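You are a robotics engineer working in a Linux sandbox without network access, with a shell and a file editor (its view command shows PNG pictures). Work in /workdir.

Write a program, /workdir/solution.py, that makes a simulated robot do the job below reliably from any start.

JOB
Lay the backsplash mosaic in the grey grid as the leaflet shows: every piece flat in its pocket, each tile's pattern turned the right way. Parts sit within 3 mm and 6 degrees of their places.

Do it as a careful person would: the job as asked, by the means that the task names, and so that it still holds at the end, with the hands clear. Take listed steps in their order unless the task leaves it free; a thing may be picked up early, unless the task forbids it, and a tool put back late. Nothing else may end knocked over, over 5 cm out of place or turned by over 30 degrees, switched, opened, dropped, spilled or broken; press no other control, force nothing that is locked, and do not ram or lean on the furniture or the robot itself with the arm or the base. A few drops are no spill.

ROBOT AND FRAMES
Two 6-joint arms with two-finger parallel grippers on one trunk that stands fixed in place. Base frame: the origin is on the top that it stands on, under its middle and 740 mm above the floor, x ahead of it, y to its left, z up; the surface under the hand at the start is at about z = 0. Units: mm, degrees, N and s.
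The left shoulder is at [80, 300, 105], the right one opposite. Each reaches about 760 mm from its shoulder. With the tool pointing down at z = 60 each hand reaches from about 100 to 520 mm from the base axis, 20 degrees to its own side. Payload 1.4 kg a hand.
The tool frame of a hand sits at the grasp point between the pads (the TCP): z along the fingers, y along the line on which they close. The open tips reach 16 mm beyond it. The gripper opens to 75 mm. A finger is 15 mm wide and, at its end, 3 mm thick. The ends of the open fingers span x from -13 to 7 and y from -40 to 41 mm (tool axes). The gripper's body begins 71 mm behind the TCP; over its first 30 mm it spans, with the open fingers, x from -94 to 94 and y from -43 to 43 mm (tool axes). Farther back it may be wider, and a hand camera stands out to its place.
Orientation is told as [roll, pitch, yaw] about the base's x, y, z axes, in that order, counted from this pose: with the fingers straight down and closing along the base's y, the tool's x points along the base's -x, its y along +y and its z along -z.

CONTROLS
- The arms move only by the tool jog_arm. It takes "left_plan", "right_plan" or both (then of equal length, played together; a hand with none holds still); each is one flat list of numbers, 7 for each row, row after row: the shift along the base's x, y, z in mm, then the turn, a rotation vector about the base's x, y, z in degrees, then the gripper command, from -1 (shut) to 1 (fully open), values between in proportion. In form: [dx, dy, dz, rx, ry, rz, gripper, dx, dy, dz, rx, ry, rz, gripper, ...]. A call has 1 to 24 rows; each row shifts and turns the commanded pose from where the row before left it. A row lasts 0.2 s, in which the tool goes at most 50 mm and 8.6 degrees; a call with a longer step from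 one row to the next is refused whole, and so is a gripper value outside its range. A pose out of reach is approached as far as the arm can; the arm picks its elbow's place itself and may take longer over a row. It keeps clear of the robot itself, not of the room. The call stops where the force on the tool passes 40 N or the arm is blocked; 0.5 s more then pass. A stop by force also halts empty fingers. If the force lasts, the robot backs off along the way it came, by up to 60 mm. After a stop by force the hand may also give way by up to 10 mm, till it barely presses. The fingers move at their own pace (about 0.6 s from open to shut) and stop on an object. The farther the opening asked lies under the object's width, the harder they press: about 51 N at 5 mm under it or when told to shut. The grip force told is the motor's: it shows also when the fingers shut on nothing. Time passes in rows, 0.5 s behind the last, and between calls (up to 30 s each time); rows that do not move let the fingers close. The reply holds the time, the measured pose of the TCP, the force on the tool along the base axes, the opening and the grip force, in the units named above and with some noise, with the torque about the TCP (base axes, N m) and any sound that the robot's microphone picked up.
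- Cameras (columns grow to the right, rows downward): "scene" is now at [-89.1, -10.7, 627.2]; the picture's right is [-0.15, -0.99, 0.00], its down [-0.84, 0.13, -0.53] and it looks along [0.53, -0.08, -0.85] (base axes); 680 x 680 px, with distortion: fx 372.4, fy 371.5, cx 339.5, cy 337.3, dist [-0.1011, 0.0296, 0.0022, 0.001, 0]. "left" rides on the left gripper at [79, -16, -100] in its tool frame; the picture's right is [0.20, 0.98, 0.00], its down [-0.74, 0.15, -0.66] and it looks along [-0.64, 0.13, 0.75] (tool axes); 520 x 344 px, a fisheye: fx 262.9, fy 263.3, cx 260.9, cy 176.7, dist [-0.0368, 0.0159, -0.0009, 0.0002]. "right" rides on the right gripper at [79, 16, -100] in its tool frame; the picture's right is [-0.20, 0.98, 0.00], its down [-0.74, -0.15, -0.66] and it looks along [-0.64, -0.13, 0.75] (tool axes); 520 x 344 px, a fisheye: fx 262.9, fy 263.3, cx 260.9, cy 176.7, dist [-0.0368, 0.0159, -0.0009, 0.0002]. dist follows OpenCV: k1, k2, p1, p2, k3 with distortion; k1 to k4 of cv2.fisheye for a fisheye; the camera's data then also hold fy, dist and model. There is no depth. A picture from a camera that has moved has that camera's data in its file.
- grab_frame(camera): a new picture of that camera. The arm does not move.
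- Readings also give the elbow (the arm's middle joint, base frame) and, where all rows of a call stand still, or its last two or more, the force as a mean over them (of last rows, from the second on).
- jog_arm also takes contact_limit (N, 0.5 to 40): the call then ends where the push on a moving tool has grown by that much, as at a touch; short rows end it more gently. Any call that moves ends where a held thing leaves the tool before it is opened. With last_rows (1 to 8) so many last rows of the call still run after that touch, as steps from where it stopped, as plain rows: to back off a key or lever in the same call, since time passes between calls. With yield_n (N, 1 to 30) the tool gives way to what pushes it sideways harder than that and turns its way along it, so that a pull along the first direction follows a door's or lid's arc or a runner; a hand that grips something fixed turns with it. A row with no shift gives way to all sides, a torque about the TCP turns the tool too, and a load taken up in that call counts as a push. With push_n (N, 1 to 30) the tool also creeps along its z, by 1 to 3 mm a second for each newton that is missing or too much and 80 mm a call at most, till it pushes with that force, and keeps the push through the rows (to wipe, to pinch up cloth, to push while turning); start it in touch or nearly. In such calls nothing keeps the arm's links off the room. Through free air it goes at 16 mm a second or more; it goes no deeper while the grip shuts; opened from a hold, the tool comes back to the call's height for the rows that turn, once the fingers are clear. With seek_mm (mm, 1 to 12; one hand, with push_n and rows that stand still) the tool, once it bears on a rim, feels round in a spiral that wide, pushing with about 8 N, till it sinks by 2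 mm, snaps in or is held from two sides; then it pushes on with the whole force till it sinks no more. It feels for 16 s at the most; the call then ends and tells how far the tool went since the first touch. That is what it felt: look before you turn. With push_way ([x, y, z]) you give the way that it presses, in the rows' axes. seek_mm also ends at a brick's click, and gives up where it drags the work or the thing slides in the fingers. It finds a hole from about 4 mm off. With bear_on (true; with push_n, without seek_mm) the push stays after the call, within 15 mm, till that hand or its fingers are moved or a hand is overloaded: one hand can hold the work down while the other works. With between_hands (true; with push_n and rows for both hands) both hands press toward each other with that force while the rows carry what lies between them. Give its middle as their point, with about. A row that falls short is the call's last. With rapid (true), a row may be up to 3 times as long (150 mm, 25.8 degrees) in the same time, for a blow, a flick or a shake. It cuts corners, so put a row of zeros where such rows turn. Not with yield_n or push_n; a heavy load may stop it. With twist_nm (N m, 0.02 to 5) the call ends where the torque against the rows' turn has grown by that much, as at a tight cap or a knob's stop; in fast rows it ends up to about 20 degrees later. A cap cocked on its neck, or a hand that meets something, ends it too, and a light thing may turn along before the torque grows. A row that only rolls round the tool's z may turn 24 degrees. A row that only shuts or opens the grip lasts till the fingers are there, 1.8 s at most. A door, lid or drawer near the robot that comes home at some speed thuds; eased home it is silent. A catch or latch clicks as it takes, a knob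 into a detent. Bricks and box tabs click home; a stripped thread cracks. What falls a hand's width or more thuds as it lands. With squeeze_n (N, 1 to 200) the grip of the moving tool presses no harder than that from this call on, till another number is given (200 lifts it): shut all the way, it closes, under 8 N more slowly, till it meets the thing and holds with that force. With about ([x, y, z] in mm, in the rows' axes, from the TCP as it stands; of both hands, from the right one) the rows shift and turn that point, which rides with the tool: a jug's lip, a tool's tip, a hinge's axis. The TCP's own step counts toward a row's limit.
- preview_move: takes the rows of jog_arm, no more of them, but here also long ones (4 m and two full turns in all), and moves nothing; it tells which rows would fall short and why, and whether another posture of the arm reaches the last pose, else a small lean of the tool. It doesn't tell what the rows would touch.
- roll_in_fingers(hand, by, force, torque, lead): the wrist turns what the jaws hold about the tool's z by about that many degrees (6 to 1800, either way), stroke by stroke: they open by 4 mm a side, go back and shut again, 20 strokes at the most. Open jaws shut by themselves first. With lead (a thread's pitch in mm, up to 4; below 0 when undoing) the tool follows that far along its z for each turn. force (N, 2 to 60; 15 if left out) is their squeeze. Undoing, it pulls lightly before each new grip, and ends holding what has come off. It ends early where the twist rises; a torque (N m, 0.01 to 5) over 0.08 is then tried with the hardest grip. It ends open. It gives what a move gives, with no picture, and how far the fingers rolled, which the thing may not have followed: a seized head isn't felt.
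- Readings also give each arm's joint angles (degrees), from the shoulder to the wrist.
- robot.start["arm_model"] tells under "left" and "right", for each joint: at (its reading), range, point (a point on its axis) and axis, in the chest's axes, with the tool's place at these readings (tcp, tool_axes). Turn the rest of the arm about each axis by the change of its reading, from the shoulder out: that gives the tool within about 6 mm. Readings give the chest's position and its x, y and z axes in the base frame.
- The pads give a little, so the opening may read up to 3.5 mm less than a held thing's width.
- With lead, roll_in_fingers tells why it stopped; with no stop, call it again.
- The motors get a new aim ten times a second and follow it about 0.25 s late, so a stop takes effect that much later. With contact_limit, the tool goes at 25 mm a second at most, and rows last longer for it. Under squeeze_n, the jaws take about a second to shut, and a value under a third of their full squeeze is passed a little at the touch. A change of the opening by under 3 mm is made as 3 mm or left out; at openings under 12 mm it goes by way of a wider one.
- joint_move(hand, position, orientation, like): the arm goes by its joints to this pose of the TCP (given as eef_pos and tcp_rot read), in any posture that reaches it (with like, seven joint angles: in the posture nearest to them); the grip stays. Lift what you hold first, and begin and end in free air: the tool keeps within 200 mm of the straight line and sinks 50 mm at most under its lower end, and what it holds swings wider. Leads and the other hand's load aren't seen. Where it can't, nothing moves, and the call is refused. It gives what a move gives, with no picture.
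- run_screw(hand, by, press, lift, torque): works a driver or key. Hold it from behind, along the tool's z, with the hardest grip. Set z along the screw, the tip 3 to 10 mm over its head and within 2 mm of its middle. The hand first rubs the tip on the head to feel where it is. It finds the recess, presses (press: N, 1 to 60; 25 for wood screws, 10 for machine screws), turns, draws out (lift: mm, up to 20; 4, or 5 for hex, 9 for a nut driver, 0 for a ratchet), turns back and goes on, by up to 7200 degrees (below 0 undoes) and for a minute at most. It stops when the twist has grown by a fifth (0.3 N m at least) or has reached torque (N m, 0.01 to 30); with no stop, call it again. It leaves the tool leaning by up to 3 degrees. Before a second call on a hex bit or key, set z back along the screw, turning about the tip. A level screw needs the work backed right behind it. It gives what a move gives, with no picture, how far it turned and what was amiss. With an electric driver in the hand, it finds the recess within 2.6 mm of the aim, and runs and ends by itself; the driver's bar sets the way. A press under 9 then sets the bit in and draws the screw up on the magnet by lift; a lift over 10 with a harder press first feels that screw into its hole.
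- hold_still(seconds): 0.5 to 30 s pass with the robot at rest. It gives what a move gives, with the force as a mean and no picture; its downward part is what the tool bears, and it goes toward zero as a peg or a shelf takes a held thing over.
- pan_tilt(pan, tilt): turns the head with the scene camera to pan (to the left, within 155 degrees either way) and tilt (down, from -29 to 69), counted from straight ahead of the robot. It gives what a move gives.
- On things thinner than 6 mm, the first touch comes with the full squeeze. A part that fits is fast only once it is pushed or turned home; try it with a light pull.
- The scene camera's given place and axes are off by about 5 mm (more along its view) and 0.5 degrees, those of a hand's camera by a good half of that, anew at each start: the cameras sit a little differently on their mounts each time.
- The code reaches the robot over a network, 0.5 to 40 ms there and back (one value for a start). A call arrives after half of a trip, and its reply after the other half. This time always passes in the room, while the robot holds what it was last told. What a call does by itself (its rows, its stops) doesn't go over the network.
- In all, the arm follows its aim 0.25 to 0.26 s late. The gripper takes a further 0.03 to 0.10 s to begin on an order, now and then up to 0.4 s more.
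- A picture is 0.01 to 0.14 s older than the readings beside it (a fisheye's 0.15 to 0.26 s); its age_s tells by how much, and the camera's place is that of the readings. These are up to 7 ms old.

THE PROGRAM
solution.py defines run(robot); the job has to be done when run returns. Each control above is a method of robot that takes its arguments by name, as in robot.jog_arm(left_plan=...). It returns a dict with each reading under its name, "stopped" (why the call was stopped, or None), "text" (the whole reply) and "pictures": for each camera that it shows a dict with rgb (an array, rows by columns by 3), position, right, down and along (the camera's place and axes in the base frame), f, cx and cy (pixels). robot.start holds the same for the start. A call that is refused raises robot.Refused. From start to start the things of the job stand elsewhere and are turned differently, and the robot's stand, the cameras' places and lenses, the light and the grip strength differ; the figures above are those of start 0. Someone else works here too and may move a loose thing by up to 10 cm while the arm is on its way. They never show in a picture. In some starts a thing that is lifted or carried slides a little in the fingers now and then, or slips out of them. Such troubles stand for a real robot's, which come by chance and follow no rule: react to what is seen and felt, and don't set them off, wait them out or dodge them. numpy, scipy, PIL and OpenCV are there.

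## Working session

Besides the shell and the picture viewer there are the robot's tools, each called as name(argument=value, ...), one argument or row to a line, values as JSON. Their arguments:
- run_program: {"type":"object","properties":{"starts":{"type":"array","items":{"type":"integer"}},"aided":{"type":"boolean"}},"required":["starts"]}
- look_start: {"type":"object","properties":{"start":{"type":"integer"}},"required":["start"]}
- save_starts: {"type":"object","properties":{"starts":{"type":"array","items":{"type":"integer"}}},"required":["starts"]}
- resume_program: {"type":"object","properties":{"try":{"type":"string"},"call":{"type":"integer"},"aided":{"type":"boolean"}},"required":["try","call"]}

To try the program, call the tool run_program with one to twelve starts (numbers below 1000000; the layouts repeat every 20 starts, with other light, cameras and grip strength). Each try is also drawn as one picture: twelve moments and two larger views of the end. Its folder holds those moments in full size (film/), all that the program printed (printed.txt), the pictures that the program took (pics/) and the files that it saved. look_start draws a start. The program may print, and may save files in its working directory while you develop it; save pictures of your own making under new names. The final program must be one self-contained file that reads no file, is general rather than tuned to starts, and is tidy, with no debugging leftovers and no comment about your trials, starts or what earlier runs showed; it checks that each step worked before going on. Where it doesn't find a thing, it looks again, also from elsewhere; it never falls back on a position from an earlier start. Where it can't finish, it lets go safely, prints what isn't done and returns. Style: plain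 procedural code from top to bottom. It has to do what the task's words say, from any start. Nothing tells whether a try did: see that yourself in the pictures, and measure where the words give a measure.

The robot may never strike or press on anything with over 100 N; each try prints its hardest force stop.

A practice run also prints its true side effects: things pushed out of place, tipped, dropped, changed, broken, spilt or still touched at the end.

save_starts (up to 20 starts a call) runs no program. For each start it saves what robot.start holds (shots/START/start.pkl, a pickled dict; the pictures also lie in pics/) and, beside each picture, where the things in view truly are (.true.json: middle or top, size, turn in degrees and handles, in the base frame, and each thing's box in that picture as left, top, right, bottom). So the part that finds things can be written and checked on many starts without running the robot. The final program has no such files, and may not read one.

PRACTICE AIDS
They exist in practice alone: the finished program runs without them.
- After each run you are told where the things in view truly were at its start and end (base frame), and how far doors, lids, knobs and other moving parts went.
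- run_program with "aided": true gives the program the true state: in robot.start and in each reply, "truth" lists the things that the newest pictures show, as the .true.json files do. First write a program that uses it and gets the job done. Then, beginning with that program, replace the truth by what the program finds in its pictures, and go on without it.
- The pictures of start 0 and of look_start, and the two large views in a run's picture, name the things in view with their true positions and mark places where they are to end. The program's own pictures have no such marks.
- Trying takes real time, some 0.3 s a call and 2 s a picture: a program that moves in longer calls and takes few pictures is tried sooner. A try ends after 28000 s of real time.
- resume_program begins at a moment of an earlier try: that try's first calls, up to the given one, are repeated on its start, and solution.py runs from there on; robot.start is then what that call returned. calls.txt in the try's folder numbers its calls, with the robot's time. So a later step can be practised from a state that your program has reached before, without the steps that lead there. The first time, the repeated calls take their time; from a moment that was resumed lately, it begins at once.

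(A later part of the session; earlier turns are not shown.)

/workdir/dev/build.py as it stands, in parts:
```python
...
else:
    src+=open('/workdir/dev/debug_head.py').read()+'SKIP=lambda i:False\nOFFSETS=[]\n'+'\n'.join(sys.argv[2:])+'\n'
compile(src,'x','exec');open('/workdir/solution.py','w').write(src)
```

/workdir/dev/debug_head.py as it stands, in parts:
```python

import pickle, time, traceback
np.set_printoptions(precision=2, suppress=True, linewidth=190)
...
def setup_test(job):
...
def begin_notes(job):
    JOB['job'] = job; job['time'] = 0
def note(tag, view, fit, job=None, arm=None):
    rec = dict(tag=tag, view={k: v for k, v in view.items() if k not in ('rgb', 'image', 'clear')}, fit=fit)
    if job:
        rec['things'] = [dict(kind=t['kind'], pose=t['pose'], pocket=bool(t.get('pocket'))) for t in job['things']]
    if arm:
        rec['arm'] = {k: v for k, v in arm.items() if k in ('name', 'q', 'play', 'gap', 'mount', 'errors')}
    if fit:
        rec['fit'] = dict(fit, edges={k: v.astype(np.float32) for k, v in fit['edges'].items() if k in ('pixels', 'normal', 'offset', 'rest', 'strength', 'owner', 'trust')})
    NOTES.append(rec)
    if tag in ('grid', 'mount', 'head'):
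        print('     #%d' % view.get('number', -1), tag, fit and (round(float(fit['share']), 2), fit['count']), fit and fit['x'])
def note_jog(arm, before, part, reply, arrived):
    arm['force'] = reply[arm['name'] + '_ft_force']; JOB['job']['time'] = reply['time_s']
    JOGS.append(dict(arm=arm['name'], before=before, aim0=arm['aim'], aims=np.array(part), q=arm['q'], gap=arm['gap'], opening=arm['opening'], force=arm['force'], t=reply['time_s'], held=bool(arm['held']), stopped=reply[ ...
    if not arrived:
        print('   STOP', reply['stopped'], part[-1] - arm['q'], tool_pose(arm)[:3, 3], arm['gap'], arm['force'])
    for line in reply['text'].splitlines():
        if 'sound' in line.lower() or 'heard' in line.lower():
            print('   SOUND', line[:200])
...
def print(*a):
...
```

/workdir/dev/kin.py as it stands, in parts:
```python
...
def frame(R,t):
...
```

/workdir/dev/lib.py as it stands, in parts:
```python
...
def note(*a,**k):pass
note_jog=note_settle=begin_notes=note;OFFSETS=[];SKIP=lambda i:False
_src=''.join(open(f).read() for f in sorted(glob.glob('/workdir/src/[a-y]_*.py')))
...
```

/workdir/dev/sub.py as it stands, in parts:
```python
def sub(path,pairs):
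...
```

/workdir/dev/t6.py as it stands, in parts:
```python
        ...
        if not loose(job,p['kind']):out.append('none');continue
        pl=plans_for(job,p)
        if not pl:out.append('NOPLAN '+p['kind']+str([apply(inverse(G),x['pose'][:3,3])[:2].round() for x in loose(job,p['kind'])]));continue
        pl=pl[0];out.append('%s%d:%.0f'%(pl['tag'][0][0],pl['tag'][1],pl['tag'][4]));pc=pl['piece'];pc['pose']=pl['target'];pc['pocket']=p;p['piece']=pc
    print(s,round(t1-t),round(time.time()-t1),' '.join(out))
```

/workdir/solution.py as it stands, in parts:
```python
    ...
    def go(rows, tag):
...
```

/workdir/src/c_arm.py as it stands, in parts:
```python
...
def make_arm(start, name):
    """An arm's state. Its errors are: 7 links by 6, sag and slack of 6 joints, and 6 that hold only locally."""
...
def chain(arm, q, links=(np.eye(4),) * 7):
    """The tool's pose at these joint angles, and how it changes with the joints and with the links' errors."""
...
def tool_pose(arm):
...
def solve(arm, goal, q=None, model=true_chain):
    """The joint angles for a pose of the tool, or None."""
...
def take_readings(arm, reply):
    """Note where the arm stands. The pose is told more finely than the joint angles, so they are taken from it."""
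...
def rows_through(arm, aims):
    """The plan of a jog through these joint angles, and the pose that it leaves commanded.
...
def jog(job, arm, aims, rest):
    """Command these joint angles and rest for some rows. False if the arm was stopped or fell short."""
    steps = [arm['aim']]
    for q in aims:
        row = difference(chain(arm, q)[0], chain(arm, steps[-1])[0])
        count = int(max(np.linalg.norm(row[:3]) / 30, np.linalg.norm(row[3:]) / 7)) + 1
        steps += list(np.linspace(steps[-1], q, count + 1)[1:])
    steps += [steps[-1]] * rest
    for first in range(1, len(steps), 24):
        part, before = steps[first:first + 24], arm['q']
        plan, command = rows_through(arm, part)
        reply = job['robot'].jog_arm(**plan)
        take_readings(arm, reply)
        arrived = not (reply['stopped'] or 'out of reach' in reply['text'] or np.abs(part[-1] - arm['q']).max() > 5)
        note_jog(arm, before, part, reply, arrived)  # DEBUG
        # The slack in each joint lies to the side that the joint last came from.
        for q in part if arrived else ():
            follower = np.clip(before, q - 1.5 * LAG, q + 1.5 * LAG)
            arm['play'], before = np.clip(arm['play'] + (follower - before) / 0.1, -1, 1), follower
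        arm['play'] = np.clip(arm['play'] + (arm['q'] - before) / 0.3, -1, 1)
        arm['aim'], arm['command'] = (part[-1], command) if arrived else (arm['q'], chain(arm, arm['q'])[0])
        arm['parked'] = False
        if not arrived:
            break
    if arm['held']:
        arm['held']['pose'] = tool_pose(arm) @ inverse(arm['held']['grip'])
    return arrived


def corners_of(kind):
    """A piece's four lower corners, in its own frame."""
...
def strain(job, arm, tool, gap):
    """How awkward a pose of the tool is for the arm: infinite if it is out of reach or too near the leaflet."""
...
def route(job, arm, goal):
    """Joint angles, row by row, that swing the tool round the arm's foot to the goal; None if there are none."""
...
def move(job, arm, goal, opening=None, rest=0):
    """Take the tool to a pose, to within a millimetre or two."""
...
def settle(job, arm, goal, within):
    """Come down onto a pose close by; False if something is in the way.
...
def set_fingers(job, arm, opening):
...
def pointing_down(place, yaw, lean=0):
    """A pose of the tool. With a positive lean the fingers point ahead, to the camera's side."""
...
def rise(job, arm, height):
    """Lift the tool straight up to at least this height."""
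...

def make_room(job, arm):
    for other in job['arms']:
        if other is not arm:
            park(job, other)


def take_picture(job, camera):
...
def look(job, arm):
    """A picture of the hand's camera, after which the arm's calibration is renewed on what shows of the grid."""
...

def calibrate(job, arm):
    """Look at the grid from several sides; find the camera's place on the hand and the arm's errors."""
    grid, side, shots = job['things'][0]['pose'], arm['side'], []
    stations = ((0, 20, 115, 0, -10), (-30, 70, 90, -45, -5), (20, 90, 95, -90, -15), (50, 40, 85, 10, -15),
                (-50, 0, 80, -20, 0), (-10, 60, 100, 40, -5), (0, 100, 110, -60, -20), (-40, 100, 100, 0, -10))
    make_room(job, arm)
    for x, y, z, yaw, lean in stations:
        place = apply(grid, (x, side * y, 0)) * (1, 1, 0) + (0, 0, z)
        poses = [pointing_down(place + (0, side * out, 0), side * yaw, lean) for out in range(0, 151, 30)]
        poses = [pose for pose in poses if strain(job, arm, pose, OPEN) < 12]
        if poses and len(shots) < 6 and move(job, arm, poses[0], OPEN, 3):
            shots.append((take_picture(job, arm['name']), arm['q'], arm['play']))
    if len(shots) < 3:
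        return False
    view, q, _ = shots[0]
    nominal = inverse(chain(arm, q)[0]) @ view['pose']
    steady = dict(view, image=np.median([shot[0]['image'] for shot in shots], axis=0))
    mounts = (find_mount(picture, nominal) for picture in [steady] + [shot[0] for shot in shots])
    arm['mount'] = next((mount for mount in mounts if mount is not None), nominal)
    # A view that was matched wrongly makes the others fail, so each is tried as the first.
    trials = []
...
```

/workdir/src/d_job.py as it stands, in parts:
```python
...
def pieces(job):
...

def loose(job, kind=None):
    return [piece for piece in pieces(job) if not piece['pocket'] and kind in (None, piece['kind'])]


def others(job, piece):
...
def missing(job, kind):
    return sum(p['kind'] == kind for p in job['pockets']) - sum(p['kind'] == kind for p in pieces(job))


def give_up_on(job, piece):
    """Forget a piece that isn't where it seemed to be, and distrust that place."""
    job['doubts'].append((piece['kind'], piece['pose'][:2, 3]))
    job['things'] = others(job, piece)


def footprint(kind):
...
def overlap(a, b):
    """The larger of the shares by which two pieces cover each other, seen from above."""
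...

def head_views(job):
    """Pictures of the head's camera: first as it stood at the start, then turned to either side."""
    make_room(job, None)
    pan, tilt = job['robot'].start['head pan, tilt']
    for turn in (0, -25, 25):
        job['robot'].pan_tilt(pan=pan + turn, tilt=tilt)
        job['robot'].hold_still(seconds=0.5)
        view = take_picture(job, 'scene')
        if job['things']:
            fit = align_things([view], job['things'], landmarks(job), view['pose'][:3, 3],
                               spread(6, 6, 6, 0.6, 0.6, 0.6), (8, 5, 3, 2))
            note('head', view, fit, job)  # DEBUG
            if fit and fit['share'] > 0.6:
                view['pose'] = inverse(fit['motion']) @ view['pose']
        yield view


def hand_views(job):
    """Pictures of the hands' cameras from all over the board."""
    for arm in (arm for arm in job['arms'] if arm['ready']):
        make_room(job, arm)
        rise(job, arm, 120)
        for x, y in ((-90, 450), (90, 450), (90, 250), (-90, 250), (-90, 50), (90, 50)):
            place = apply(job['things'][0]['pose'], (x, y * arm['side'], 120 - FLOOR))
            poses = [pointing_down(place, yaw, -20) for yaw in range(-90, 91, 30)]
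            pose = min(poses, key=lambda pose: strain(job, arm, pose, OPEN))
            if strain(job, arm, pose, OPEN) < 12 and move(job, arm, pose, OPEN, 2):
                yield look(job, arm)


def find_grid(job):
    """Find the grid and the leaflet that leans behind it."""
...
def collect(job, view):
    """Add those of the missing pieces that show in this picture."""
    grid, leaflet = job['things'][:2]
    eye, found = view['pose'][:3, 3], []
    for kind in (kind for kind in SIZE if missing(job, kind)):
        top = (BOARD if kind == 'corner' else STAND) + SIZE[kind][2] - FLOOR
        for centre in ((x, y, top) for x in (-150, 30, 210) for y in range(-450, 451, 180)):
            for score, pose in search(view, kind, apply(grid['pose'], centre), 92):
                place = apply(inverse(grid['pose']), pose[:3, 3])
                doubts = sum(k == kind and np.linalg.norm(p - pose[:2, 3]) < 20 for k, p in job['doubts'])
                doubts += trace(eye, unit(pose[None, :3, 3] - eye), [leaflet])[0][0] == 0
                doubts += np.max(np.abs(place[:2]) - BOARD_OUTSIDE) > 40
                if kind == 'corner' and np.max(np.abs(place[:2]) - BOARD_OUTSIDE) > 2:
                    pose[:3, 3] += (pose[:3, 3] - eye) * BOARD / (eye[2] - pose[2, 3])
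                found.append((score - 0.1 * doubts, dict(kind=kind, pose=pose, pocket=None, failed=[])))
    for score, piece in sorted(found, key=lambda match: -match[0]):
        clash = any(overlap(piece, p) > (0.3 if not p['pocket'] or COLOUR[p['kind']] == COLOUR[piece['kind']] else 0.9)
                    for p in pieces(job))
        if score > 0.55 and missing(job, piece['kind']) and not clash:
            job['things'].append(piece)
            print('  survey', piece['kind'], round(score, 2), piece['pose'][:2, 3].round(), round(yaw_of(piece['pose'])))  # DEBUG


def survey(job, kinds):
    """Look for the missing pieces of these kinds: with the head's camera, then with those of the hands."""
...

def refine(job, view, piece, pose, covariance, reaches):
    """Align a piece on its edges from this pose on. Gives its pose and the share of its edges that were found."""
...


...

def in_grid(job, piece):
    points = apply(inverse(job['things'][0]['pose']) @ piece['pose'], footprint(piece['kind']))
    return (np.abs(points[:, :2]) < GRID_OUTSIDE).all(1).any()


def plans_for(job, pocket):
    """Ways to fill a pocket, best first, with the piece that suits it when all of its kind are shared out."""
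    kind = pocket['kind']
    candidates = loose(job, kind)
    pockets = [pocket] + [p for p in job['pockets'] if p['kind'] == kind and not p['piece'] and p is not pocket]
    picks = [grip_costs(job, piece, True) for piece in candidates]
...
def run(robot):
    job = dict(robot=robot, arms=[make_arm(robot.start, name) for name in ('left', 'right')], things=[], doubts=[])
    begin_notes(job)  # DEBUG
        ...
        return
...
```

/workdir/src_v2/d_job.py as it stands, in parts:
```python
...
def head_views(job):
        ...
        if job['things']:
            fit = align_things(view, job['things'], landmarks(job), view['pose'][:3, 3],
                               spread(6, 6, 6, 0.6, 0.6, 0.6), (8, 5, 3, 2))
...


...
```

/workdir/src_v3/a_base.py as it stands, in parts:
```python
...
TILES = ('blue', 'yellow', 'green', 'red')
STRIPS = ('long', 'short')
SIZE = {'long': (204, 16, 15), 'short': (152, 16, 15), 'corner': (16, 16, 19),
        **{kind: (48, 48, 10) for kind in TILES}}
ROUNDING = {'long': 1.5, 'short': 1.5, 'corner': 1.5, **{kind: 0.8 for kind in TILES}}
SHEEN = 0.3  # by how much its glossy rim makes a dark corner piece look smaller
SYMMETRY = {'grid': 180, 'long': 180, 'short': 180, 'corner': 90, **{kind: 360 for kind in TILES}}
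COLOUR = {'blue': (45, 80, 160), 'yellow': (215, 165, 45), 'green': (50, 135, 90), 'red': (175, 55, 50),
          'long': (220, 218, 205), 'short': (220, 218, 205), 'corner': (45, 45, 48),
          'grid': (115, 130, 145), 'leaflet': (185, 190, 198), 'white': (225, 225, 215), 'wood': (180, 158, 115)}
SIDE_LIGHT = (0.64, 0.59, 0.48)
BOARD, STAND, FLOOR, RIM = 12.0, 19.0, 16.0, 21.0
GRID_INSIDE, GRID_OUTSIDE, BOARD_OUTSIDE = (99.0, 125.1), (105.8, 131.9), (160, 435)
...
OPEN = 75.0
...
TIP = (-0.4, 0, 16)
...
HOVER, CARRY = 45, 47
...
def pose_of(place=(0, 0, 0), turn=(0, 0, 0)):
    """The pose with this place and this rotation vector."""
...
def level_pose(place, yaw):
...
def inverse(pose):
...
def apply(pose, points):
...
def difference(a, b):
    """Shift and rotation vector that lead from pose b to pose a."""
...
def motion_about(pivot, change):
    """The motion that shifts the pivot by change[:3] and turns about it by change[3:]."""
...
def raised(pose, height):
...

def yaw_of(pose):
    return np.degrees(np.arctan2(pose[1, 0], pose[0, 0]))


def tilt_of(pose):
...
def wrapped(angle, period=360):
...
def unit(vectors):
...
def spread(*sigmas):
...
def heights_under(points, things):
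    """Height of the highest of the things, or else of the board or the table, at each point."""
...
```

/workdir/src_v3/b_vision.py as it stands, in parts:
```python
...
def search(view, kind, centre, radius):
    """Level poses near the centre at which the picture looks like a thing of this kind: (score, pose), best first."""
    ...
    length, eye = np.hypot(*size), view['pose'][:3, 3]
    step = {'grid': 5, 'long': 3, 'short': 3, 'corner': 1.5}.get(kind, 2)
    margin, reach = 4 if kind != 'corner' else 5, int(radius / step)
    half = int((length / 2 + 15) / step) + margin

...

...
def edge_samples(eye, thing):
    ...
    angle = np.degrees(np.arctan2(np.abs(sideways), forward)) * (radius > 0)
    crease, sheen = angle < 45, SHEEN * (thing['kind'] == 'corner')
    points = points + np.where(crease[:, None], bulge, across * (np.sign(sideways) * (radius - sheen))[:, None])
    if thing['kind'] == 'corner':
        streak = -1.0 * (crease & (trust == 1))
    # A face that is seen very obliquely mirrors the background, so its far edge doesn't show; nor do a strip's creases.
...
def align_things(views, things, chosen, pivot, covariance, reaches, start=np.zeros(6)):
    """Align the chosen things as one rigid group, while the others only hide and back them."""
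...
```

```bash
cd /workdir && cat > /tmp/e2.py <<'EOF'
import sys;sys.path.insert(0,'dev')
from sub import sub
sub('src/a_base.py',[
("""STRIPS = ('long', 'short')
SIZE = {'long': (204, 16, 15), 'short': (152, 16, 15), 'corner': (16, 16, 19),
        **{kind: (48, 48, 10) for kind in TILES}}
ROUNDING = {'long': 1.5, 'short': 1.5, 'corner': 1.5, **{kind: 0.8 for kind in TILES}}
""","""STRIPS = ('long', 'short')
CORNERS = ('corner', 'toppled')  # a corner piece that stands, and one that lies on its side
SIZE = {'long': (204, 16, 15), 'short': (152, 16, 15), 'corner': (16, 16, 19), 'toppled': (19, 16, 16),
        **{kind: (48, 48, 10) for kind in TILES}}
ROUNDING = {kind: 0.8 if kind in TILES else 1.5 for kind in SIZE}
"""),
("'corner': 90, **{kind: 360","'corner': 90, 'toppled': 180, **{kind: 360"),
("'corner': (45, 45, 48),\n","'corner': (45, 45, 48), 'toppled': (45, 45, 48),\n"),
("""def yaw_of(pose):""","""def turned_towards(pose, reference, period):
    \"\"\"The pose turned about its own z by whole periods, to come nearest to the reference.\"\"\"
    turn = yaw_of(inverse(reference) @ pose)
    return pose @ level_pose((0, 0, 0), wrapped(turn, period) - turn)


def yaw_of(pose):"""),
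])
sub('src/b_vision.py',[
("""    step = {'grid': 5, 'long': 3, 'short': 3, 'corner': 1.5}.get(kind, 2)
    margin, reach = 4 if kind != 'corner' else 5, int(radius / step)
""","""    step = 1.5 if kind in CORNERS else 2 if kind in TILES else 3 if kind in STRIPS else 5
    margin, reach = 5 if kind in CORNERS else 4, int(radius / step)
"""),
("SHEEN * (thing['kind'] == 'corner')","SHEEN * (thing['kind'] in CORNERS)"),
("    if thing['kind'] == 'corner':\n","    if thing['kind'] in CORNERS:\n"),
])
sub('src/c_arm.py',[
("""        reply = job['robot'].jog_arm(**plan)
        take_readings(arm, reply)
        arrived = not (reply['stopped'] or 'out of reach' in reply['text'] or np.abs(part[-1] - arm['q']).max() > 5)
""","""        try:
            reply = job['robot'].jog_arm(**plan)
        except job['robot'].Refused:
            print('   REFUSED', plan)  # DEBUG
            return False
        take_readings(arm, reply)
        # A call that ends early leaves the arm commanded to where it stands.
        ended = reply['stopped'] or 'out of reach' in reply['text']
        arrived = not ended and np.abs(part[-1] - arm['q']).max() < 5
"""),
("(part[-1], command) if arrived else (arm['q'], chain(arm, arm['q'])[0])","(arm['q'], chain(arm, arm['q'])[0]) if ended else (part[-1], command)"),
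("""def calibrate(job, arm):
    \"\"\"Look at the grid from several sides; find the camera's place on the hand and the arm's errors.\"\"\"
    grid, side, shots = job['things'][0]['pose'], arm['side'], []
""","""def tour(job, arm, count):
    \"\"\"Take the hand to so many places from which its camera sees the grid, and halt at each.\"\"\"
    grid, side = job['things'][0]['pose'], arm['side']
"""),
("""    make_room(job, arm)
    for x, y, z, yaw, lean in stations:
""","""    make_room(job, arm)
    rise(job, arm, 75)
    for x, y, z, yaw, lean in stations:
"""),
("""        if poses and len(shots) < 6 and move(job, arm, poses[0], OPEN, 3):
            shots.append((take_picture(job, arm['name']), arm['q'], arm['play']))
""","""        if poses and count and move(job, arm, poses[0], OPEN, 3):
            count -= 1
            yield


def calibrate(job, arm):
    \"\"\"Look at the grid from several sides; find the camera's place on the hand and the arm's errors.\"\"\"
    shots = [(take_picture(job, arm['name']), arm['q'], arm['play']) for _ in tour(job, arm, 6)]
"""),
])
EOF
python3 /tmp/e2.py
python3 - <<'EOF'
s=open('/workdir/src/d_job.py').read()
head=s[:s.index("def refine(")]
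head=head.replace('''def loose(job, kind=None):
    return [piece for piece in pieces(job) if not piece['pocket'] and kind in (None, piece['kind'])]
''','''def upright(kind):
    return 'corner' if kind in CORNERS else kind


def loose(job, kind=None):
    return [piece for piece in pieces(job) if not piece['pocket'] and kind in (None, upright(piece['kind']))]
''').replace("sum(p['kind'] == kind for p in pieces(job))","sum(upright(p['kind']) == kind for p in pieces(job))")
head=head.replace("job['doubts'].append((piece['kind'], piece","job['doubts'].append((upright(piece['kind']), piece")
head=head.replace("pocket=None, failed=[])))","pocket=None, tried=[], examined=False)))")
head=head.replace('''def head_views(job):''','''def in_grid(job, piece):
    points = apply(inverse(job['things'][0]['pose']) @ piece['pose'], footprint(piece['kind']))
    return (np.abs(points[:, :2]) < GRID_OUTSIDE).all(1).any()


def ready_arms(job):
    return [arm for arm in job['arms'] if arm['ready']]


def head_views(job):''').replace("for arm in (arm for arm in job['arms'] if arm['ready']):","for arm in ready_arms(job):")
rest='''def refine(views, things, kind, pose, covariance, reaches):
    """Align a piece among these things from this pose on. Gives its pose and the share of its edges that were found."""
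    fit = align_things(views, things + [dict(kind=kind, pose=pose)], [len(things)], pose[:3, 3], covariance, reaches)
    note(kind, views, fit, dict(things=things), start=pose)  # DEBUG
    return (fit['motion'] @ pose, fit['share']) if fit else (pose, 0)


def put_on_ground(view, things, kind, pose):
    """A piece's distance is the least sure part of its pose: if it lies about level on something, that settles it."""
    eye, choices = view['pose'][:3, 3], []
    for level in (0, BOARD, FLOOR) + (() if kind in CORNERS else (STAND,)):
        lift = level + SIZE[kind][2] - pose[2, 3]
        flat = level_pose(pose[:3, 3] + (pose[:3, 3] - eye) * lift / (pose[2, 3] - eye[2]), yaw_of(pose))
        under = np.median(heights_under(apply(flat, footprint(kind)), things))
        if abs(under - (BOARD if level == STAND else level)) < 1:
            choices.append((abs(lift), level, flat))
    lift, _, flat = min(choices, default=(np.inf, 0, None))
    if lift > (3 if kind in TILES else 7) or tilt_of(pose) > (3 if kind in TILES else 6):
        return pose, 0
    return refine([view], things, kind, flat, spread(2, 2, 0.7, 0.3, 0.3, 2), (3, 2, 2))


def candidates_in(job, view, piece):
    """The likeliest level poses of a piece in a picture of the hand, at or near where it was last seen."""
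    kind, place = piece['kind'], piece['pose'][:3, 3]
    twins = [p for p in others(job, piece) if COLOUR[p['kind']] == COLOUR[kind]]
    matches = [(score - 0.001 * np.linalg.norm(pose[:3, 3] - place), pose) for score, pose in search(view, kind, place, 115)
               if all(overlap(dict(piece, pose=pose), twin) < 0.7 for twin in twins)]
    return sorted(matches, key=lambda match: -match[0])[:3]


def locate(job, view, piece):
    """Find a piece that lies level in a picture of the hand."""
    kind, things = piece['kind'], others(job, piece)
    for score, guess in candidates_in(job, view, piece):
        free, free_share = refine([view], things, kind, guess, spread(6, 6, 6, 1.5, 1.5, 8), (10, 6, 4, 3, 2, 2))
        pose, share = put_on_ground(view, things, kind, free)
        print('   locate', kind, round(score, 2), round(free_share, 2), difference(free, piece['pose']), free[2, 3].round(1), round(share, 2), pose[2, 3].round(1))  # DEBUG
        if score > 0.4 and share > max(0.6, free_share - 0.15) and score + share > 1.25:
            piece['pose'] = turned_towards(pose, piece['pose'], SYMMETRY[kind])
            return True
    return False


def look_round(job, arm, place):
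    """Pictures of a place from up to three sides."""
    here, stations = tool_pose(arm), []
    for turn in (0, 50, -50, 100, -100, 150, -150):
        yaw = np.degrees(np.arctan2(-here[0, 1], here[1, 1])) + turn
        poses = [(back / 10 + abs(lean) / 10, pointing_down(np.r_[place[0] - back, place[1], max(66, place[2] + 34)], yaw, lean))
                 for back in (0, 40) for lean in (0, -15, 15, -30, 30) if len(stations) < 3]
        cost, pose = min(((cost + strain(job, arm, pose, OPEN), pose) for cost, pose in poses),
                         key=lambda option: option[0], default=(np.inf, None))
        stations += [(turn, pose)] if cost < 18 else []
    if stations:
        make_room(job, arm)
        rise(job, arm, 64)
    return [look(job, arm) for _, pose in sorted(stations) if move(job, arm, pose, OPEN, 2)]


def best_fit(views, things, kind, pose):
    """Fit a piece that may lie anyhow near this pose. Gives the share of its edges that were found, its kind and pose."""
    shapes = [(kind, 0, 0)]
    if kind in CORNERS:
        shapes += [(other, turn, 0.05) for other, turn in (('corner', 0), ('toppled', 0), ('toppled', 90))
                   if (other, turn) != (kind, 0)]
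    changes = np.diag([4, 4, 7, 14, 14, 20 if kind in CORNERS else 6])
    fits = []
    for change in np.vstack([np.zeros(6), changes, -changes]):
        for shape, turn, doubt in shapes:
            guess = pose @ pose_of(change[:3], change[3:]) @ level_pose((0, 0, 0), turn)
            fitted, share = refine(views, things, shape, guess, spread(4, 4, 4, 7, 7, 6), (7, 5, 3, 2, 2))
            fits.append((share - doubt, shape, fitted))
        if max(fit[0] for fit in fits) > 0.85:
            break
    return max(fits, key=lambda fit: fit[0])


def examine(job, piece):
    """Look at a piece from several sides and find how it lies. It is forgotten if it isn't found there or nearby."""
    things = others(job, piece)
    for arm in sorted(ready_arms(job), key=lambda arm: np.linalg.norm((tool_pose(arm) - piece['pose'])[:3, 3])):
        for _ in range(2):
            views = look_round(job, arm, piece['pose'][:3, 3])
            if len(views) < 2:
                break
            share, kind, pose = best_fit(views, things, piece['kind'], piece['pose'])
            matches = [match for view in views for match in candidates_in(job, view, piece)[:1]] if share < 0.75 else []
            for score, guess in sorted(matches, key=lambda match: -match[0]):
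                if share < 0.75 and score > 0.4:
                    share, kind, pose = max((share, kind, pose), best_fit(views, things, piece['kind'], guess), key=lambda fit: fit[0])
            moved = np.linalg.norm((pose - piece['pose'])[:2, 3])
            print('   examine', kind, round(share, 2), difference(pose, piece['pose']), pose[:3, 3], round(tilt_of(pose), 1), [v['number'] for v in views], [v['located'] for v in views])  # DEBUG
            piece.update(kind=kind, pose=pose, examined=True)
            if moved < 30:
                if share > 0.6:
                    return True
                break
    give_up_on(job, piece)
    return False


# ---------------------------------------------------------------- choosing piece, arm and grip

def wide(kind):
    """The opening at which the fingers leave a piece in full view."""
    return min(OPEN, SIZE[kind][1] + 31)


def grip_of(kind, yaw, lean):
    """The tool's pose in a piece's frame. The tips take only its top, and a strip so that one end stays in view."""
    depth = (4.0 if kind in TILES else 7.5) - 3.2 * abs(np.sin(np.radians(lean)))
    along = SIZE[kind][0] / 2 - 55 if kind in STRIPS else 0
    return pointing_down(apply(level_pose((0, 0, -depth), yaw), (along, 0, 0)), yaw, lean) @ pose_of(-np.array(TIP))


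def tool_on(piece, grip):
    """The tool's pose for a grip. It doesn't follow the sideways tilt of a narrow piece, which the pads will right."""
    tool = piece['pose'] @ grip
    roll = 0 if piece['kind'] in TILES else np.degrees(np.arcsin(tool[2, 1]))
    return motion_about(apply(tool, TIP), np.r_[0, 0, 0, roll * unit(np.cross((0, 0, 1), tool[:3, 1]))]) @ tool


def finger_room(tool, least, most, things):
    """The least height of the fingers above these things while they move between two openings."""
    points = [(x, side * (gap / 2 + out), z) for side in (-1, 1) for gap in np.linspace(least, most, 4)
              for back, thick, z in ((-8, 4.5, 16), (-15, 6, 6)) for x in np.linspace(back, 7, 5) for out in (1, thick)]
    points = apply(tool, points)
    return np.min(points[:, 2] - heights_under(points, things))


def approach(job, piece, grip):
    """How the fingers get at a piece between its neighbours: the cost, the opening and the tool's pose."""
    width, things, tool = SIZE[piece['kind']][1], others(job, piece), tool_on(piece, grip)
    options = []
    for air in (14, 8, 4):
        lift = max(0, 0.5 - finger_room(tool, width, width + air + 2, things))
        cost = 0.5 * (14 - air) + 2 * lift if lift < (1.5 if piece['kind'] in TILES else 4.6) else np.inf
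        options.append((cost, width + air, raised(tool, lift)))
    return min(options, key=lambda option: option[0])


def release_height(job, piece, tool):
    """How far above this pose the tool has to stay for its fingers to open clear of the neighbours."""
    width = SIZE[piece['kind']][1]
    return max(0, 1 - finger_room(tool, width, width + 8, others(job, piece)))


def grip_costs(job, thing, picking):
    """The cost of each grip (arm, lean, yaw) on a loose piece, or on one at the place where it is let go."""
    kind, costs = thing['kind'], {}
    for yaw, lean in product((0, 90, 180, 270), (0, -7, 7, -14, 14, -22, 22, -30, 30)):
        if SYMMETRY[kind] == 180 and yaw % 180:
            continue
        grip = grip_of(kind, yaw, lean)
        extra, _, tool = approach(job, thing, grip)
        if not picking:
            tool = thing['pose'] @ grip
            extra = 0.3 * release_height(job, thing, tool)
        for arm in ready_arms(job):
            cost = extra + (lean / 10) ** 2
            for height, gap in ((0, SIZE[kind][1] + 14), (14, wide(kind)), (HOVER, wide(kind))):
                cost += 0.7 * strain(job, arm, raised(tool, height), gap) if cost < np.inf else 0
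            if cost < np.inf:
                costs[arm['name'], lean, yaw] = cost
    return costs


def make_plan(job, cost, piece, key, **goal):
    """A plan to take a piece with a grip (arm, lean, yaw). What has been tried before is less promising."""
    name, lean, yaw = key
    return dict(goal, cost=cost + 3 * len(piece['tried']) + 6 * piece['tried'].count((name, yaw)), piece=piece,
                tag=(name, lean, yaw, round(float(cost), 1)),  # DEBUG
                key=(name, yaw), grip=grip_of(piece['kind'], yaw, lean),
                arm=next(arm for arm in job['arms'] if arm['name'] == name))


def direct_plans(job, pocket):
    """Ways to fill a pocket, best first, with the piece that suits it when all of its kind are shared out."""
    kind = pocket['kind']
    candidates = [piece for piece in loose(job) if piece['kind'] == kind]
    pockets = [pocket] + [p for p in job['pockets'] if p['kind'] == kind and not p['piece'] and p is not pocket]
    picks = [grip_costs(job, piece, True) for piece in candidates]
    drops = [grip_costs(job, p, False) for p in pockets]

    def pairings(pick, drop):
        return [(a + b, key, end[2] - key[2]) for (key, a), (end, b) in product(pick.items(), drop.items())
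                if key[:2] == end[:2] and (end[2] - key[2]) % SYMMETRY[kind] == 0]

    table = [[pairings(pick, drop) for pick in picks] for drop in drops]
    costs = np.array([[min(min(ways)[0], 200) if ways else 300 for ways in row] for row in table])
    plans = []
    for index, piece in enumerate(candidates):
        rest = np.delete(costs[1:], index, axis=1)
        for cost, key, turn in table[0][index]:
            target = pocket['pose'] @ level_pose((0, 0, 0), turn)
            plans.append(make_plan(job, cost + rest[linear_sum_assignment(rest)].sum(), piece, key,
                                   target=target, end=target @ grip_of(kind, key[2], key[1])))
    return sorted(plans, key=lambda plan: plan['cost'])


def relay_plans(job, piece):
    """Ways to set a piece down where one of its size has lain, best first.

    A toppled piece is taken with the hand leaning one way and let go with it leaning the other, so that it tips upright.
    """
    kind, picks, plans = upright(piece['kind']), grip_costs(job, piece, True), []
    spots = [dict(kind=kind, pose=spot['pose']) for spot in job['spots'] if SIZE[spot['kind']] == SIZE[kind]]
    spots = [spot for spot in spots if not any(overlap(spot, p) for p in others(job, piece)[2:])]
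    for spot in sorted(spots, key=lambda spot: np.linalg.norm((spot['pose'] - piece['pose'])[:2, 3]))[:4]:
        for (key, a), ((name, lean, yaw), b) in product(picks.items(), grip_costs(job, spot, False).items()):
            if key[0] == name and (key[1] == lean if kind == piece['kind'] else abs(key[1] - lean) == 60):
                plans.append(make_plan(job, a + b, piece, key, target=None, spot=spot['pose'],
                                       end=spot['pose'] @ grip_of(kind, yaw, lean)))
    return sorted(plans, key=lambda plan: plan['cost'])


def allowed(job, plan):
    """Ask the robot whether it can stand at the plan's poses without meeting itself."""
    arm = plan['arm']
    make_room(job, arm)
    for pose in (approach(job, plan['piece'], plan['grip'])[2], plan['end']):
        above, down = solve(arm, raised(pose, HOVER)), solve(arm, pose)
        keys = list(np.linspace(arm['aim'], above, 13)[1:]) + [down]
        try:
            text = job['robot'].preview_move(**rows_through(arm, keys)[0])['text']
        except job['robot'].Refused:
            return False
        if 'fall short' in text:
            print('   preview', plan['tag'], text[:200])  # DEBUG
            return False
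    return True


def choose_plan(job, pocket):
    """The best thing to do next for a pocket, or None. Pieces that lie in the grid or on others are taken first."""
    def in_the_way(piece):
        return in_grid(job, piece) or any(overlap(piece, p) > 0.1 for p in loose(job) if p is not piece)

    candidates = [piece for piece in loose(job) if overlap(piece, pocket) > 0.1]
    candidates = candidates or list(filter(in_the_way, loose(job, pocket['kind']))) or loose(job, pocket['kind'])
    plans = [plan for plan in direct_plans(job, pocket) if any(plan['piece'] is piece for piece in candidates)]
    for piece in [None] + candidates:
        for plan in (relay_plans(job, piece) if piece else plans)[:20]:
            if allowed(job, plan):
                return plan
    return None


# ---------------------------------------------------------------- handling a piece

def holds(arm, piece):
    return -3.8 < arm['gap'] - SIZE[piece['kind']][1] < 1


def standing_on(piece, tool, level):
    """This pose of the tool, raised or lowered so that its load comes down to this level."""
    return raised(tool, level - apply(tool @ inverse(piece['grip']), corners_of(piece['kind']))[:, 2].min())


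def vantage(job, arm, kind, tool, height):
    """A pose above a grip from which the camera, which sits off to one side, sees both sides of the piece alike."""
    aside, half = arm['mount'][1, 3], SIZE[kind][1] / 2 - 2
    pose = raised(tool, height) @ pose_of((0, np.clip(aside, -half, half) - aside, 0))
    return pose if strain(job, arm, pose, wide(kind)) < strain(job, arm, raised(tool, height), wide(kind)) + 6 else raised(tool, height)


def pick(job, arm, piece, grip):
    """Take a piece and lift it. False if it wasn't where it was thought to be, or didn't come along."""
    kind, was, things = piece['kind'], piece['pose'], others(job, piece)
    tool = tool_on(piece, grip)
    rise(job, arm, CARRY + 25)
    if not move(job, arm, vantage(job, arm, kind, tool, max(HOVER, CARRY + 30 - tool[2, 3])), wide(kind), 1):
        return False
    if not piece['examined'] and not locate(job, look(job, arm), piece):
        return False
    change = difference(piece['pose'], was)
    cost, _, tool = approach(job, piece, grip)
    if np.linalg.norm(change[:2]) > 25 or abs(change[5]) > 25 or cost + strain(job, arm, tool, SIZE[kind][1] + 14) == np.inf:
        return False
    height = 14 + max(0, -finger_room(tool, SIZE[kind][1], wide(kind) + 24, things) - 9)
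    if not move(job, arm, vantage(job, arm, kind, tool, height), rest=2):
        return False
    doubt = 0.3 if piece['examined'] and in_grid(job, piece) else 1
    pose, share = refine([look(job, arm)], things, kind, piece['pose'], doubt ** 2 * spread(2, 2, 1, 0.7, 0.7, 2), (6 * doubt + 0.5, 3, 2, 2))
    print('   close', round(share, 2), difference(pose, piece['pose']), pose[:3, 3], round(tilt_of(pose), 1))  # DEBUG
    if share < 0.5:
        return False
    piece['pose'] = pose
    cost, opening, tool = approach(job, piece, grip)
    if cost == np.inf or not (move(job, arm, raised(tool, 13), opening) and settle(job, arm, tool, 0.6)):
        return False
    set_fingers(job, arm, 0)
    if not holds(arm, piece):
        print('   empty', arm['gap'])  # DEBUG
        set_fingers(job, arm, opening)
        return False
    if not piece['tried'] and not piece['examined']:
        job['spots'].append(dict(kind=kind, pose=level_pose(pose[:3, 3], yaw_of(pose))))
    # The pads centre and square the piece; along them it stays as it lay.
    off = difference(inverse(tool_pose(arm)) @ pose, inverse(grip))
    in_hand = motion_about(inverse(grip)[:3, 3], off * (1, 0, 1, 0, 1, 0)) @ inverse(grip)
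    arm['held'], piece['grip'], piece['taken'], piece['source'] = piece, inverse(in_hand), inverse(in_hand), pose
    return move(job, arm, standing_on(piece, tool_pose(arm), max(CARRY, pose[2, 3] + 3)))


def see_in_hand(job, arm, view, anew=False):
    """Measure how the held piece sits between the fingers. False if it is gone or can't be made out.

    Anew, it is also looked for where it would be after sliding.
    """
    piece, tool = arm['held'], tool_pose(arm)
    if not holds(arm, piece):
        return False
    axes, was = np.kron(np.eye(2), tool[:3, :3]), inverse(piece['taken'])

    def fit(slide, sigmas, reaches):
        guess = tool @ motion_about(np.array(TIP), np.array([slide[0], 0, slide[1], 0, slide[2], 0])) @ was
        return refine([view], others(job, piece), piece['kind'], guess, axes @ sigmas @ axes.T, reaches)

    pose, share = fit((0, 0, 0), spread(1.5, 0.3, 1.2 if anew else 0.6, 0.5, 1, 0.3), (6, 4, 2, 2))
    print('   hand', anew, round(share, 2), difference(inverse(tool) @ pose, was), 'gap', arm['gap'])  # DEBUG
    if anew and share < 0.75:
        fits = [fit(slide, spread(3, 0.3, 2, 0.5, 6, 0.3), (8, 6, 4, 2, 2)) for slide in product((0, -6, 6), (0, 4), (0, -12, 12))]
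        pose, share = max(fits + [(pose, share + 0.15)], key=lambda fitted: fitted[1])
        print('   slid?', round(share, 2), difference(inverse(tool) @ pose, was))  # DEBUG
    # A share of nought means that no edge stands out against this background, which tells nothing new.
    if share > 0.55:
        piece['pose'], piece['grip'] = pose, inverse(pose) @ tool
        piece['taken'] = piece['grip'] if anew else piece['taken']
    return share > 0.55 or share == 0


def miss_of(kind, pose, target):
    """How far a piece's lower corners lie from their places in the pocket: along it, across it and above it."""
    return apply(inverse(target) @ turned_towards(pose, target, SYMMETRY[kind]), corners_of(kind)) - corners_of(kind)


def play_used(kind, pose, target):
    """The share of the pocket's play that a piece at this pose takes up."""
    play = (1.4, 1.4) if kind in TILES else (1.4, 2.2) if kind in STRIPS else (2.2, 2.2)
    return np.max(np.abs(miss_of(kind, pose, target)[:, :2]) / play)


def lower(job, arm, target):
    """Bring the held piece down to just over its pocket, steering by the camera. False if that couldn't be done."""
    piece = arm['held']
    kind = piece['kind']
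    if not (move(job, arm, raised(target @ piece['grip'], max(15, SIZE[kind][2] + 2)), rest=2) and see_in_hand(job, arm, look(job, arm))):
        return False
    for attempt in range(6):
        height = max(5, release_height(job, piece, target @ piece['grip']))
        if not settle(job, arm, raised(target @ piece['grip'], height), 0.45 if kind in TILES else 0.55):
            return False
        view = look(job, arm)
        if not (see_in_hand(job, arm, view) and view['located']):
            return False
        miss = miss_of(kind, piece['pose'], target); print('   servo', miss[:, :2].mean(0), np.abs(miss[:, :2]).max(0), miss[:, 2], round(height, 1))  # DEBUG
        if play_used(kind, piece['pose'], target) < 0.5 + 0.07 * attempt:
            return True
        # Down here, between its neighbours, a piece has no room for a large correction.
        if np.abs(miss_of(kind, piece['pose'], target)[:, :2]).max() > 3:
            return False
    return False


def let_go(job, arm, air):
    piece, arm['held'] = arm['held'], None
    set_fingers(job, arm, SIZE[piece['kind']][1] + air)


def place(job, arm, target):
    """Carry the held piece over its pocket, lower it and let go. False if that couldn't be done."""
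    piece = arm['held']
    true_target, target = target, target @ pose_of(OFFSETS.pop(0)) if OFFSETS else target  # DEBUG
    for attempt in range(3):
        rise(job, arm, standing_on(piece, tool_pose(arm), CARRY)[2, 3])
        if not (holds(arm, piece) and move(job, arm, standing_on(piece, target @ piece['grip'], CARRY), rest=2)):
            return False
        seen = see_in_hand(job, arm, look(job, arm), True)
        if seen and strain(job, arm, target @ piece['grip'], arm['gap']) < np.inf and lower(job, arm, target):
            let_go(job, arm, 4)
            piece['pose'] = target
            piece['pose'] = true_target  # DEBUG
            return True
    return False


def set_down(job, arm, tool, spot):
    """Set the held piece down with this pose of the tool, on the ground that a piece at the spot stands on."""
    piece = arm['held']
    ground = apply(spot, corners_of(upright(piece['kind'])))[:, 2].min()
    for pose, level in ((tool_pose(arm), CARRY), (tool, CARRY), (tool, ground + 8), (tool, ground + 1)):
        if not (holds(arm, piece) and move(job, arm, standing_on(piece, pose, level), rest=1)):
            break
    if holds(arm, piece):
        let_go(job, arm, 8)
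        piece.update(kind=upright(piece['kind']), pose=spot @ level_pose((0, 0, 0), yaw_of(inverse(spot) @ piece['pose'])))


def carry_out(job, plan):
    """Move a piece as planned. However that goes, the hand ends empty, and the piece's pose is the best guess."""
    arm, piece = plan['arm'], plan['piece']
    picked = pick(job, arm, piece, plan['grip'])
    picked = picked and drop_test(job, arm, plan)  # DEBUG
    if picked and plan['target'] is None:
        set_down(job, arm, plan['end'], plan['spot'])
    elif picked:
        place(job, arm, plan['target'])
    if arm['held'] and holds(arm, piece):
        print('   PUT BACK')  # DEBUG
        set_down(job, arm, piece['source'] @ piece['grip'], piece['source'])
    if arm['held']:
        print('   FALLEN', piece['pose'][:3, 3], arm['gap'])  # DEBUG
        arm['held'] = None
        piece['pose'] = level_pose(np.r_[piece['pose'][:2, 3], STAND + SIZE[piece['kind']][2]], yaw_of(piece['pose']))
    piece['tried'].append(plan['key'])


def lies_in(piece, pocket):
    """Whether a piece lies flat in a pocket, turned the right way."""
    kind = pocket['kind']
    miss = miss_of(kind, piece['pose'], pocket['pose']); print('   SEAT', piece['kind'], round(play_used(kind, piece['pose'], pocket['pose']), 2), miss[:, :2].mean(0), miss[:, 2])  # DEBUG
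    return (piece['kind'] == kind and play_used(kind, piece['pose'], pocket['pose']) < 1.6
            and np.abs(miss_of(kind, piece['pose'], pocket['pose'])[:, 2]).max() < 1.8)


def rub_home(job, plan, radius):
    """Press the fingertips on a tile that rides on a rib, and slide it in circles until it drops in."""
    arm, grip, target = plan['arm'], plan['grip'], plan['target']
    touch = target @ pose_of(-apply(grip, TIP) * (0, 0, 1) + (0, 0, 6.5 * np.hypot(grip[2, 0], grip[2, 1]))) @ grip
    off = (plan['piece']['pose'] - target)[:3, 3]
    make_room(job, arm)
    if not (move(job, arm, raised(touch, 30), 22) and move(job, arm, raised(pose_of(off) @ touch, 7), rest=2)):
        return
    first = np.arctan2(-off[1], -off[0])
    shifts = [off + (0, 0, 2), off, off - (0, 0, 2), (0, 0, off[2] - 2)]
    shifts += [(size * np.cos(first + angle), size * np.sin(first + angle), z) for angle, size, z in zip(
        np.linspace(0, 4 * np.pi, 17), radius * np.minimum(np.linspace(2, 0, 17), 1), np.linspace(off[2] - 2, -1.5, 17))]
    aims = [solve(arm, pose_of(shift) @ touch, arm['q']) for shift in shifts]
    if all(aim is not None for aim in aims):
        jog(job, arm, [aim + 0.5 * arm['bias'] for aim in aims], 1)
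        print('   rubbed', difference(tool_pose(arm), touch), arm['force'])  # DEBUG


def fill(job, pocket):
    """One attempt to fill a pocket."""
    kind = pocket['kind']
    if missing(job, kind):
        survey(job, [kind])
    plan = choose_plan(job, pocket)
    if plan:
        print(pocket['name'], plan['tag'], 'relay' * (plan['target'] is None), plan['piece']['pose'][:2, 3].round(), 't', job['time'], '#', job['shots'])  # DEBUG
        carry_out(job, plan)
        pocket['plan'] = pocket['plan'] if plan['target'] is None else plan
    else:
        print('NO PLAN', pocket['name'])  # DEBUG
    for piece in [plan['piece']] if plan else loose(job, kind):
        for radius in (5, 6.5, 8, None):
            if not examine(job, piece):
                break
            if lies_in(piece, pocket):
                flat = level_pose(np.r_[piece['pose'][:2, 3], pocket['pose'][2, 3]], yaw_of(piece['pose']))
                piece['pose'], piece['pocket'], pocket['piece'] = flat, pocket, piece
                return
            if not (radius and kind in TILES and pocket['plan'] and play_used(kind, piece['pose'], pocket['pose']) < 6):
                break
            rub_home(job, dict(pocket['plan'], piece=piece), radius)


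def verify(job):
    """Look the mosaic over, and strike off the pieces that don't lie in their pockets after all."""
    views = [look(job, arm) for arm in ready_arms(job) for _ in tour(job, arm, 3)]
    for pocket in (pocket for pocket in job['pockets'] if pocket['piece']):
        piece = pocket['piece']
        pose, share = refine(views, others(job, piece), piece['kind'], piece['pose'], spread(2, 2, 2, 3, 3, 3), (4, 3, 2, 2))
        print('verify', pocket['name'], round(share, 2))  # DEBUG
        if share < 0.7 or not lies_in(dict(piece, pose=pose), pocket):
            piece['pocket'] = pocket['piece'] = None
            if examine(job, piece) and lies_in(piece, pocket):
                piece['pocket'], pocket['piece'] = pocket, piece


def run(robot):
    job = dict(robot=robot, arms=[make_arm(robot.start, name) for name in ('left', 'right')],
               things=[], doubts=[], spots=[])
    begin_notes(job)  # DEBUG
    if not find_grid(job):
        print('Not done: the grid was not found.')
        return
    grid = job['things'][0]['pose']
    job['pockets'] = [dict(kind=kind, name=f'{kind} piece at ({x}, {y})', piece=None, plan=None,
                           pose=grid @ level_pose((x, y, SIZE[kind][2]), yaw))
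                      for step in STEPS for kind, x, y, yaw in step]
    for arm in job['arms']:
        arm['ready'] = calibrate(job, arm) or calibrate(job, arm)
    survey(job, SIZE)
    setup_test(job)  # DEBUG
    for _ in range(2):
        for pocket in job['pockets']:
            if SKIP([p is pocket for p in job['pockets']].index(True)): continue  # DEBUG
            for _ in range(7):
                if not pocket['piece']:
                    fill(job, pocket)
        verify(job)
        if all(pocket['piece'] for pocket in job['pockets']):
            break
        if all(p['piece'] or SKIP(i) for i, p in enumerate(job['pockets'])): break  # DEBUG
    make_room(job, None)
    for pocket in job['pockets']:
        if not pocket['piece']:
            print(f"Not done: the {pocket['name']} of the grid isn't laid.")
'''
open('/workdir/src/d_job.py','w').write(head+rest)
EOF
sed -n '/^def head_views/,/^def hand_views/p' src/d_job.py | head -5; grep -n "survey(job, SIZE)" src_v3/d_job.py
```

```text
def head_views(job):
    """Pictures of the head's camera: first as it stood at the start, then turned to either side."""
    make_room(job, None)
    pan, tilt = job['robot'].start['head pan, tilt']
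    for turn in (0, -25, 25):
478:    survey(job, SIZE)
```

```bash
cd /workdir && cat > /tmp/e3.py <<'EOF'
import sys;sys.path.insert(0,'dev')
from sub import sub
sub('src/d_job.py',[
("""    for arm in job['arms']:
        arm['ready'] = calibrate(job, arm) or calibrate(job, arm)
    survey(job, SIZE)
    setup_test(job)  # DEBUG
""","""    survey(job, SIZE)
    setup_test(job)  # DEBUG
    for arm in job['arms']:
        arm['ready'] = calibrate(job, arm) or calibrate(job, arm)
""")])
sub('dev/debug_head.py',[
("""def note(tag, view, fit, job=None, arm=None):
    rec = dict(tag=tag, view={k: v for k, v in view.items() if k not in ('rgb', 'image', 'clear')}, fit=fit)
""","""def drop_test(job, arm, plan):
    share = DROPS.pop(0) if DROPS else None
    if share is None:
        return True
    path = route(job, arm, standing_on(plan['piece'], plan['end'], CARRY)); n = min(len(path) - 1, max(1, int(share * len(path))))
    print('   TEST DROP', share)
    jog(job, arm, path[:n], 0); arm['opening'] = SIZE[plan['piece']['kind']][1] + 12; jog(job, arm, path[n:n + 3], 0)
    set_fingers(job, arm, 0); set_fingers(job, arm, 0)
    return False
def note(tag, view, fit, job=None, arm=None, start=None):
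    views = [{k: v for k, v in view.items() if k not in ('rgb', 'image', 'clear')} for view in (view if isinstance(view, list) else [view])]
    view = views[0]
    rec = dict(tag=tag, view=view, views=views, fit=fit, start=start, caller=sys._getframe(2).f_code.co_name)
"""),
("import pickle, time, traceback","import pickle, sys, time, traceback"),
("'owner', 'trust')})","'view', 'trust')})"),
("pocket=bool(t.get('pocket')))","pocket=bool(t.get('pocket')))"),
("print('   STOP', reply['stopped'], part","print('   STOP', str(reply['stopped'])[:90], [l[:150] for l in reply['text'].splitlines() if 'out of reach' in l], part"),
])
sub('dev/build.py',[("OFFSETS=[]\\n","OFFSETS=[]\\nDROPS=[]\\n")])
sub('dev/lib.py',[("OFFSETS=[];","OFFSETS=[];DROPS=[];")])
sub('dev/t6.py',[("align_things(view,","align_things([view],"),("doubts=[])","doubts=[],spots=[])"),("pl=plans_for(job,p)","pl=direct_plans(job,p)"),("pl['tag'][4]","pl['tag'][3]")])
EOF
python3 /tmp/e3.py; python3 dev/build.py debug; (OMP_NUM_THREADS=1 timeout 570 python3 dev/t6.py 0 1 2 3 4 5 6 7 8 9 > /tmp/o1 2>&1 & OMP_NUM_THREADS=1 timeout 570 python3 dev/t6.py 10 11 12 13 14 15 16 17 18 19 > /tmp/o2 2>&1; wait); cat /tmp/o1 /tmp/o2 | cut -c1-330
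```

```text
0 12 23 l0:8 r0:9 r0:7 r0:8 r0:3 l0:6 r0:3 r0:3 l0:5 l0:5 l0:4 r0:4 l0:2 none l-22:14 none l0:18 r-22:14 l0:4 r0:2
1 13 20 r0:6 r7:11 r0:7 r-7:4 r0:3 l7:9 none r0:2 r0:1 r7:7 r0:2 none l0:4 none NOPLAN long[array([ -3., 396.])] l-22:14 r-22:20 r0:9 l0:8 r7:5
2 12 22 l-14:12 r0:13 r-14:11 r0:6 r0:3 l-14:15 r0:3 r0:3 l0:6 l-7:8 r0:3 r0:4 l0:4 none NOPLAN long[array([ -0., 396.])] l-14:8 l-30:77 r-30:45 l-22:26 r-22:13
3 13 22 l-7:9 r0:8 r0:6 r0:7 r0:3 r0:14 l-14:11 r0:3 l0:5 l0:7 r0:3 r0:3 l0:3 none l-30:25 none l-7:21 r-22:16 l0:4 r0:2
4 12 21 r0:9 r0:9 r0:8 r-7:8 r0:3 l7:15 r0:4 r0:3 r0:5 r-7:10 r0:3 r0:4 l-7:4 none NOPLAN long[array([  0., 393.])] l-22:15 r-7:11 r0:9 l-7:7 r0:3
5 11 20 l-14:12 r0:10 r-7:8 r0:6 r0:3 r0:17 l-22:14 r0:3 l0:5 l-7:8 r0:3 r0:4 l-7:4 none NOPLAN long[array([ -3., 396.])] l-14:13 l-14:16 r0:8 l-7:7 r0:2
6 11 19 l-7:9 r0:9 r-7:8 r0:7 r0:3 r0:13 l-14:10 r0:3 l0:5 l0:8 r0:4 r0:3 l0:3 none l-30:26 none l-7:10 r0:5 l0:3 r0:2
7 11 18 l-7:9 r0:8 r0:6 r0:7 r0:3 r0:12 l-14:10 r0:3 l0:5 l0:7 r0:3 r0:3 l0:3 none l-30:24 none l-7:12 r0:7 l7:6 r0:2
8 9 18 l-7:11 r0:10 r-7:8 r0:6 r0:3 r0:16 l-22:14 r0:3 l0:6 l-7:8 r0:3 r0:4 l0:3 none NOPLAN long[array([ -3., 393.])] l-14:8 l-14:13 r0:7 l0:5 r0:2
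9 10 19 l0:8 l-7:9 r0:7 r0:8 r0:3 l0:6 r0:3 r0:3 l0:5 r0:6 l0:4 r0:4 l0:2 none l-22:16 none l0:11 r0:7 l7:6 r0:2
10 12 22 l-14:12 r0:11 r-7:9 r0:6 r0:3 r0:17 l-22:14 r0:3 l0:6 l-7:8 r0:3 r0:4 l-7:4 none NOPLAN long[array([ -3., 396.])] l-14:10 l-30:46 r0:17 l-22:15 r0:2
11 13 19 r0:6 r7:15 r0:10 r-7:4 r0:3 l7:9 none r0:2 r0:1 l-14:10 r0:2 none l-7:4 none NOPLAN long[array([ -3., 393.])] l-22:15 r-14:13 r0:7 l0:5 r0:2
12 12 23 l-7:11 r0:12 r-7:10 r0:6 r0:3 r0:16 l-22:14 r0:3 l0:6 l-7:8 r0:3 r0:4 l0:3 none NOPLAN long[array([ -2., 396.])] l-14:8 l-14:15 r0:8 l-7:6 r0:2
13 13 23 l0:8 r0:8 r0:8 r0:8 r0:3 l0:6 r0:4 r0:3 l0:6 l0:5 l0:4 r0:4 l0:2 none l-22:14 none l0:8 r0:5 l0:3 r0:2
14 11 20 l-7:9 r0:8 r-7:6 r0:7 r0:4 r0:11 l-14:8 r0:3 l0:5 l0:6 r0:3 r0:4 l0:2 none l-30:23 none l-7:9 r0:5 l0:3 r0:2
15 11 20 l-14:12 r0:11 r-7:10 r0:6 r0:3 r0:18 l-22:15 r0:3 l0:6 l-7:8 r0:3 r0:4 l-7:4 none NOPLAN long[array([ -3., 393.])] l-22:13 l-22:22 r0:10 l0:8 r0:3
16 10 19 l-14:13 r0:12 r-7:10 r0:6 r0:3 r0:19 l-22:16 r0:3 l0:6 l-7:9 r0:3 r0:4 l-7:4 none NOPLAN long[array([ -1., 393.])] l-22:13 l-14:17 r-7:10 l-7:7 r0:2
17 11 18 l-14:12 r0:11 r-7:9 r0:6 r0:3 r0:17 l-22:14 r0:3 l0:6 l-7:8 r0:3 r0:4 l0:3 none NOPLAN long[array([ -0., 393.])] l-14:9 l-14:34 r0:26 l-7:24 l-30:20
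18 9 18 l-14:12 r0:11 r-7:9 r0:6 r0:3 r0:18 l-22:15 r0:3 l0:6 l-7:9 r0:3 r0:3 l-7:4 none NOPLAN long[array([ -0., 393.])] l-22:13 l-22:23 r-7:12 l-14:10 r0:3
19 10 20 r0:9 r0:10 r0:8 r-7:8 r0:3 l7:14 r0:5 r0:3 r0:5 r-7:10 r0:3 r0:4 l-7:4 none NOPLAN long[array([ -3., 393.])] l-22:15 r-14:13 r0:7 l0:5 r0:2
```

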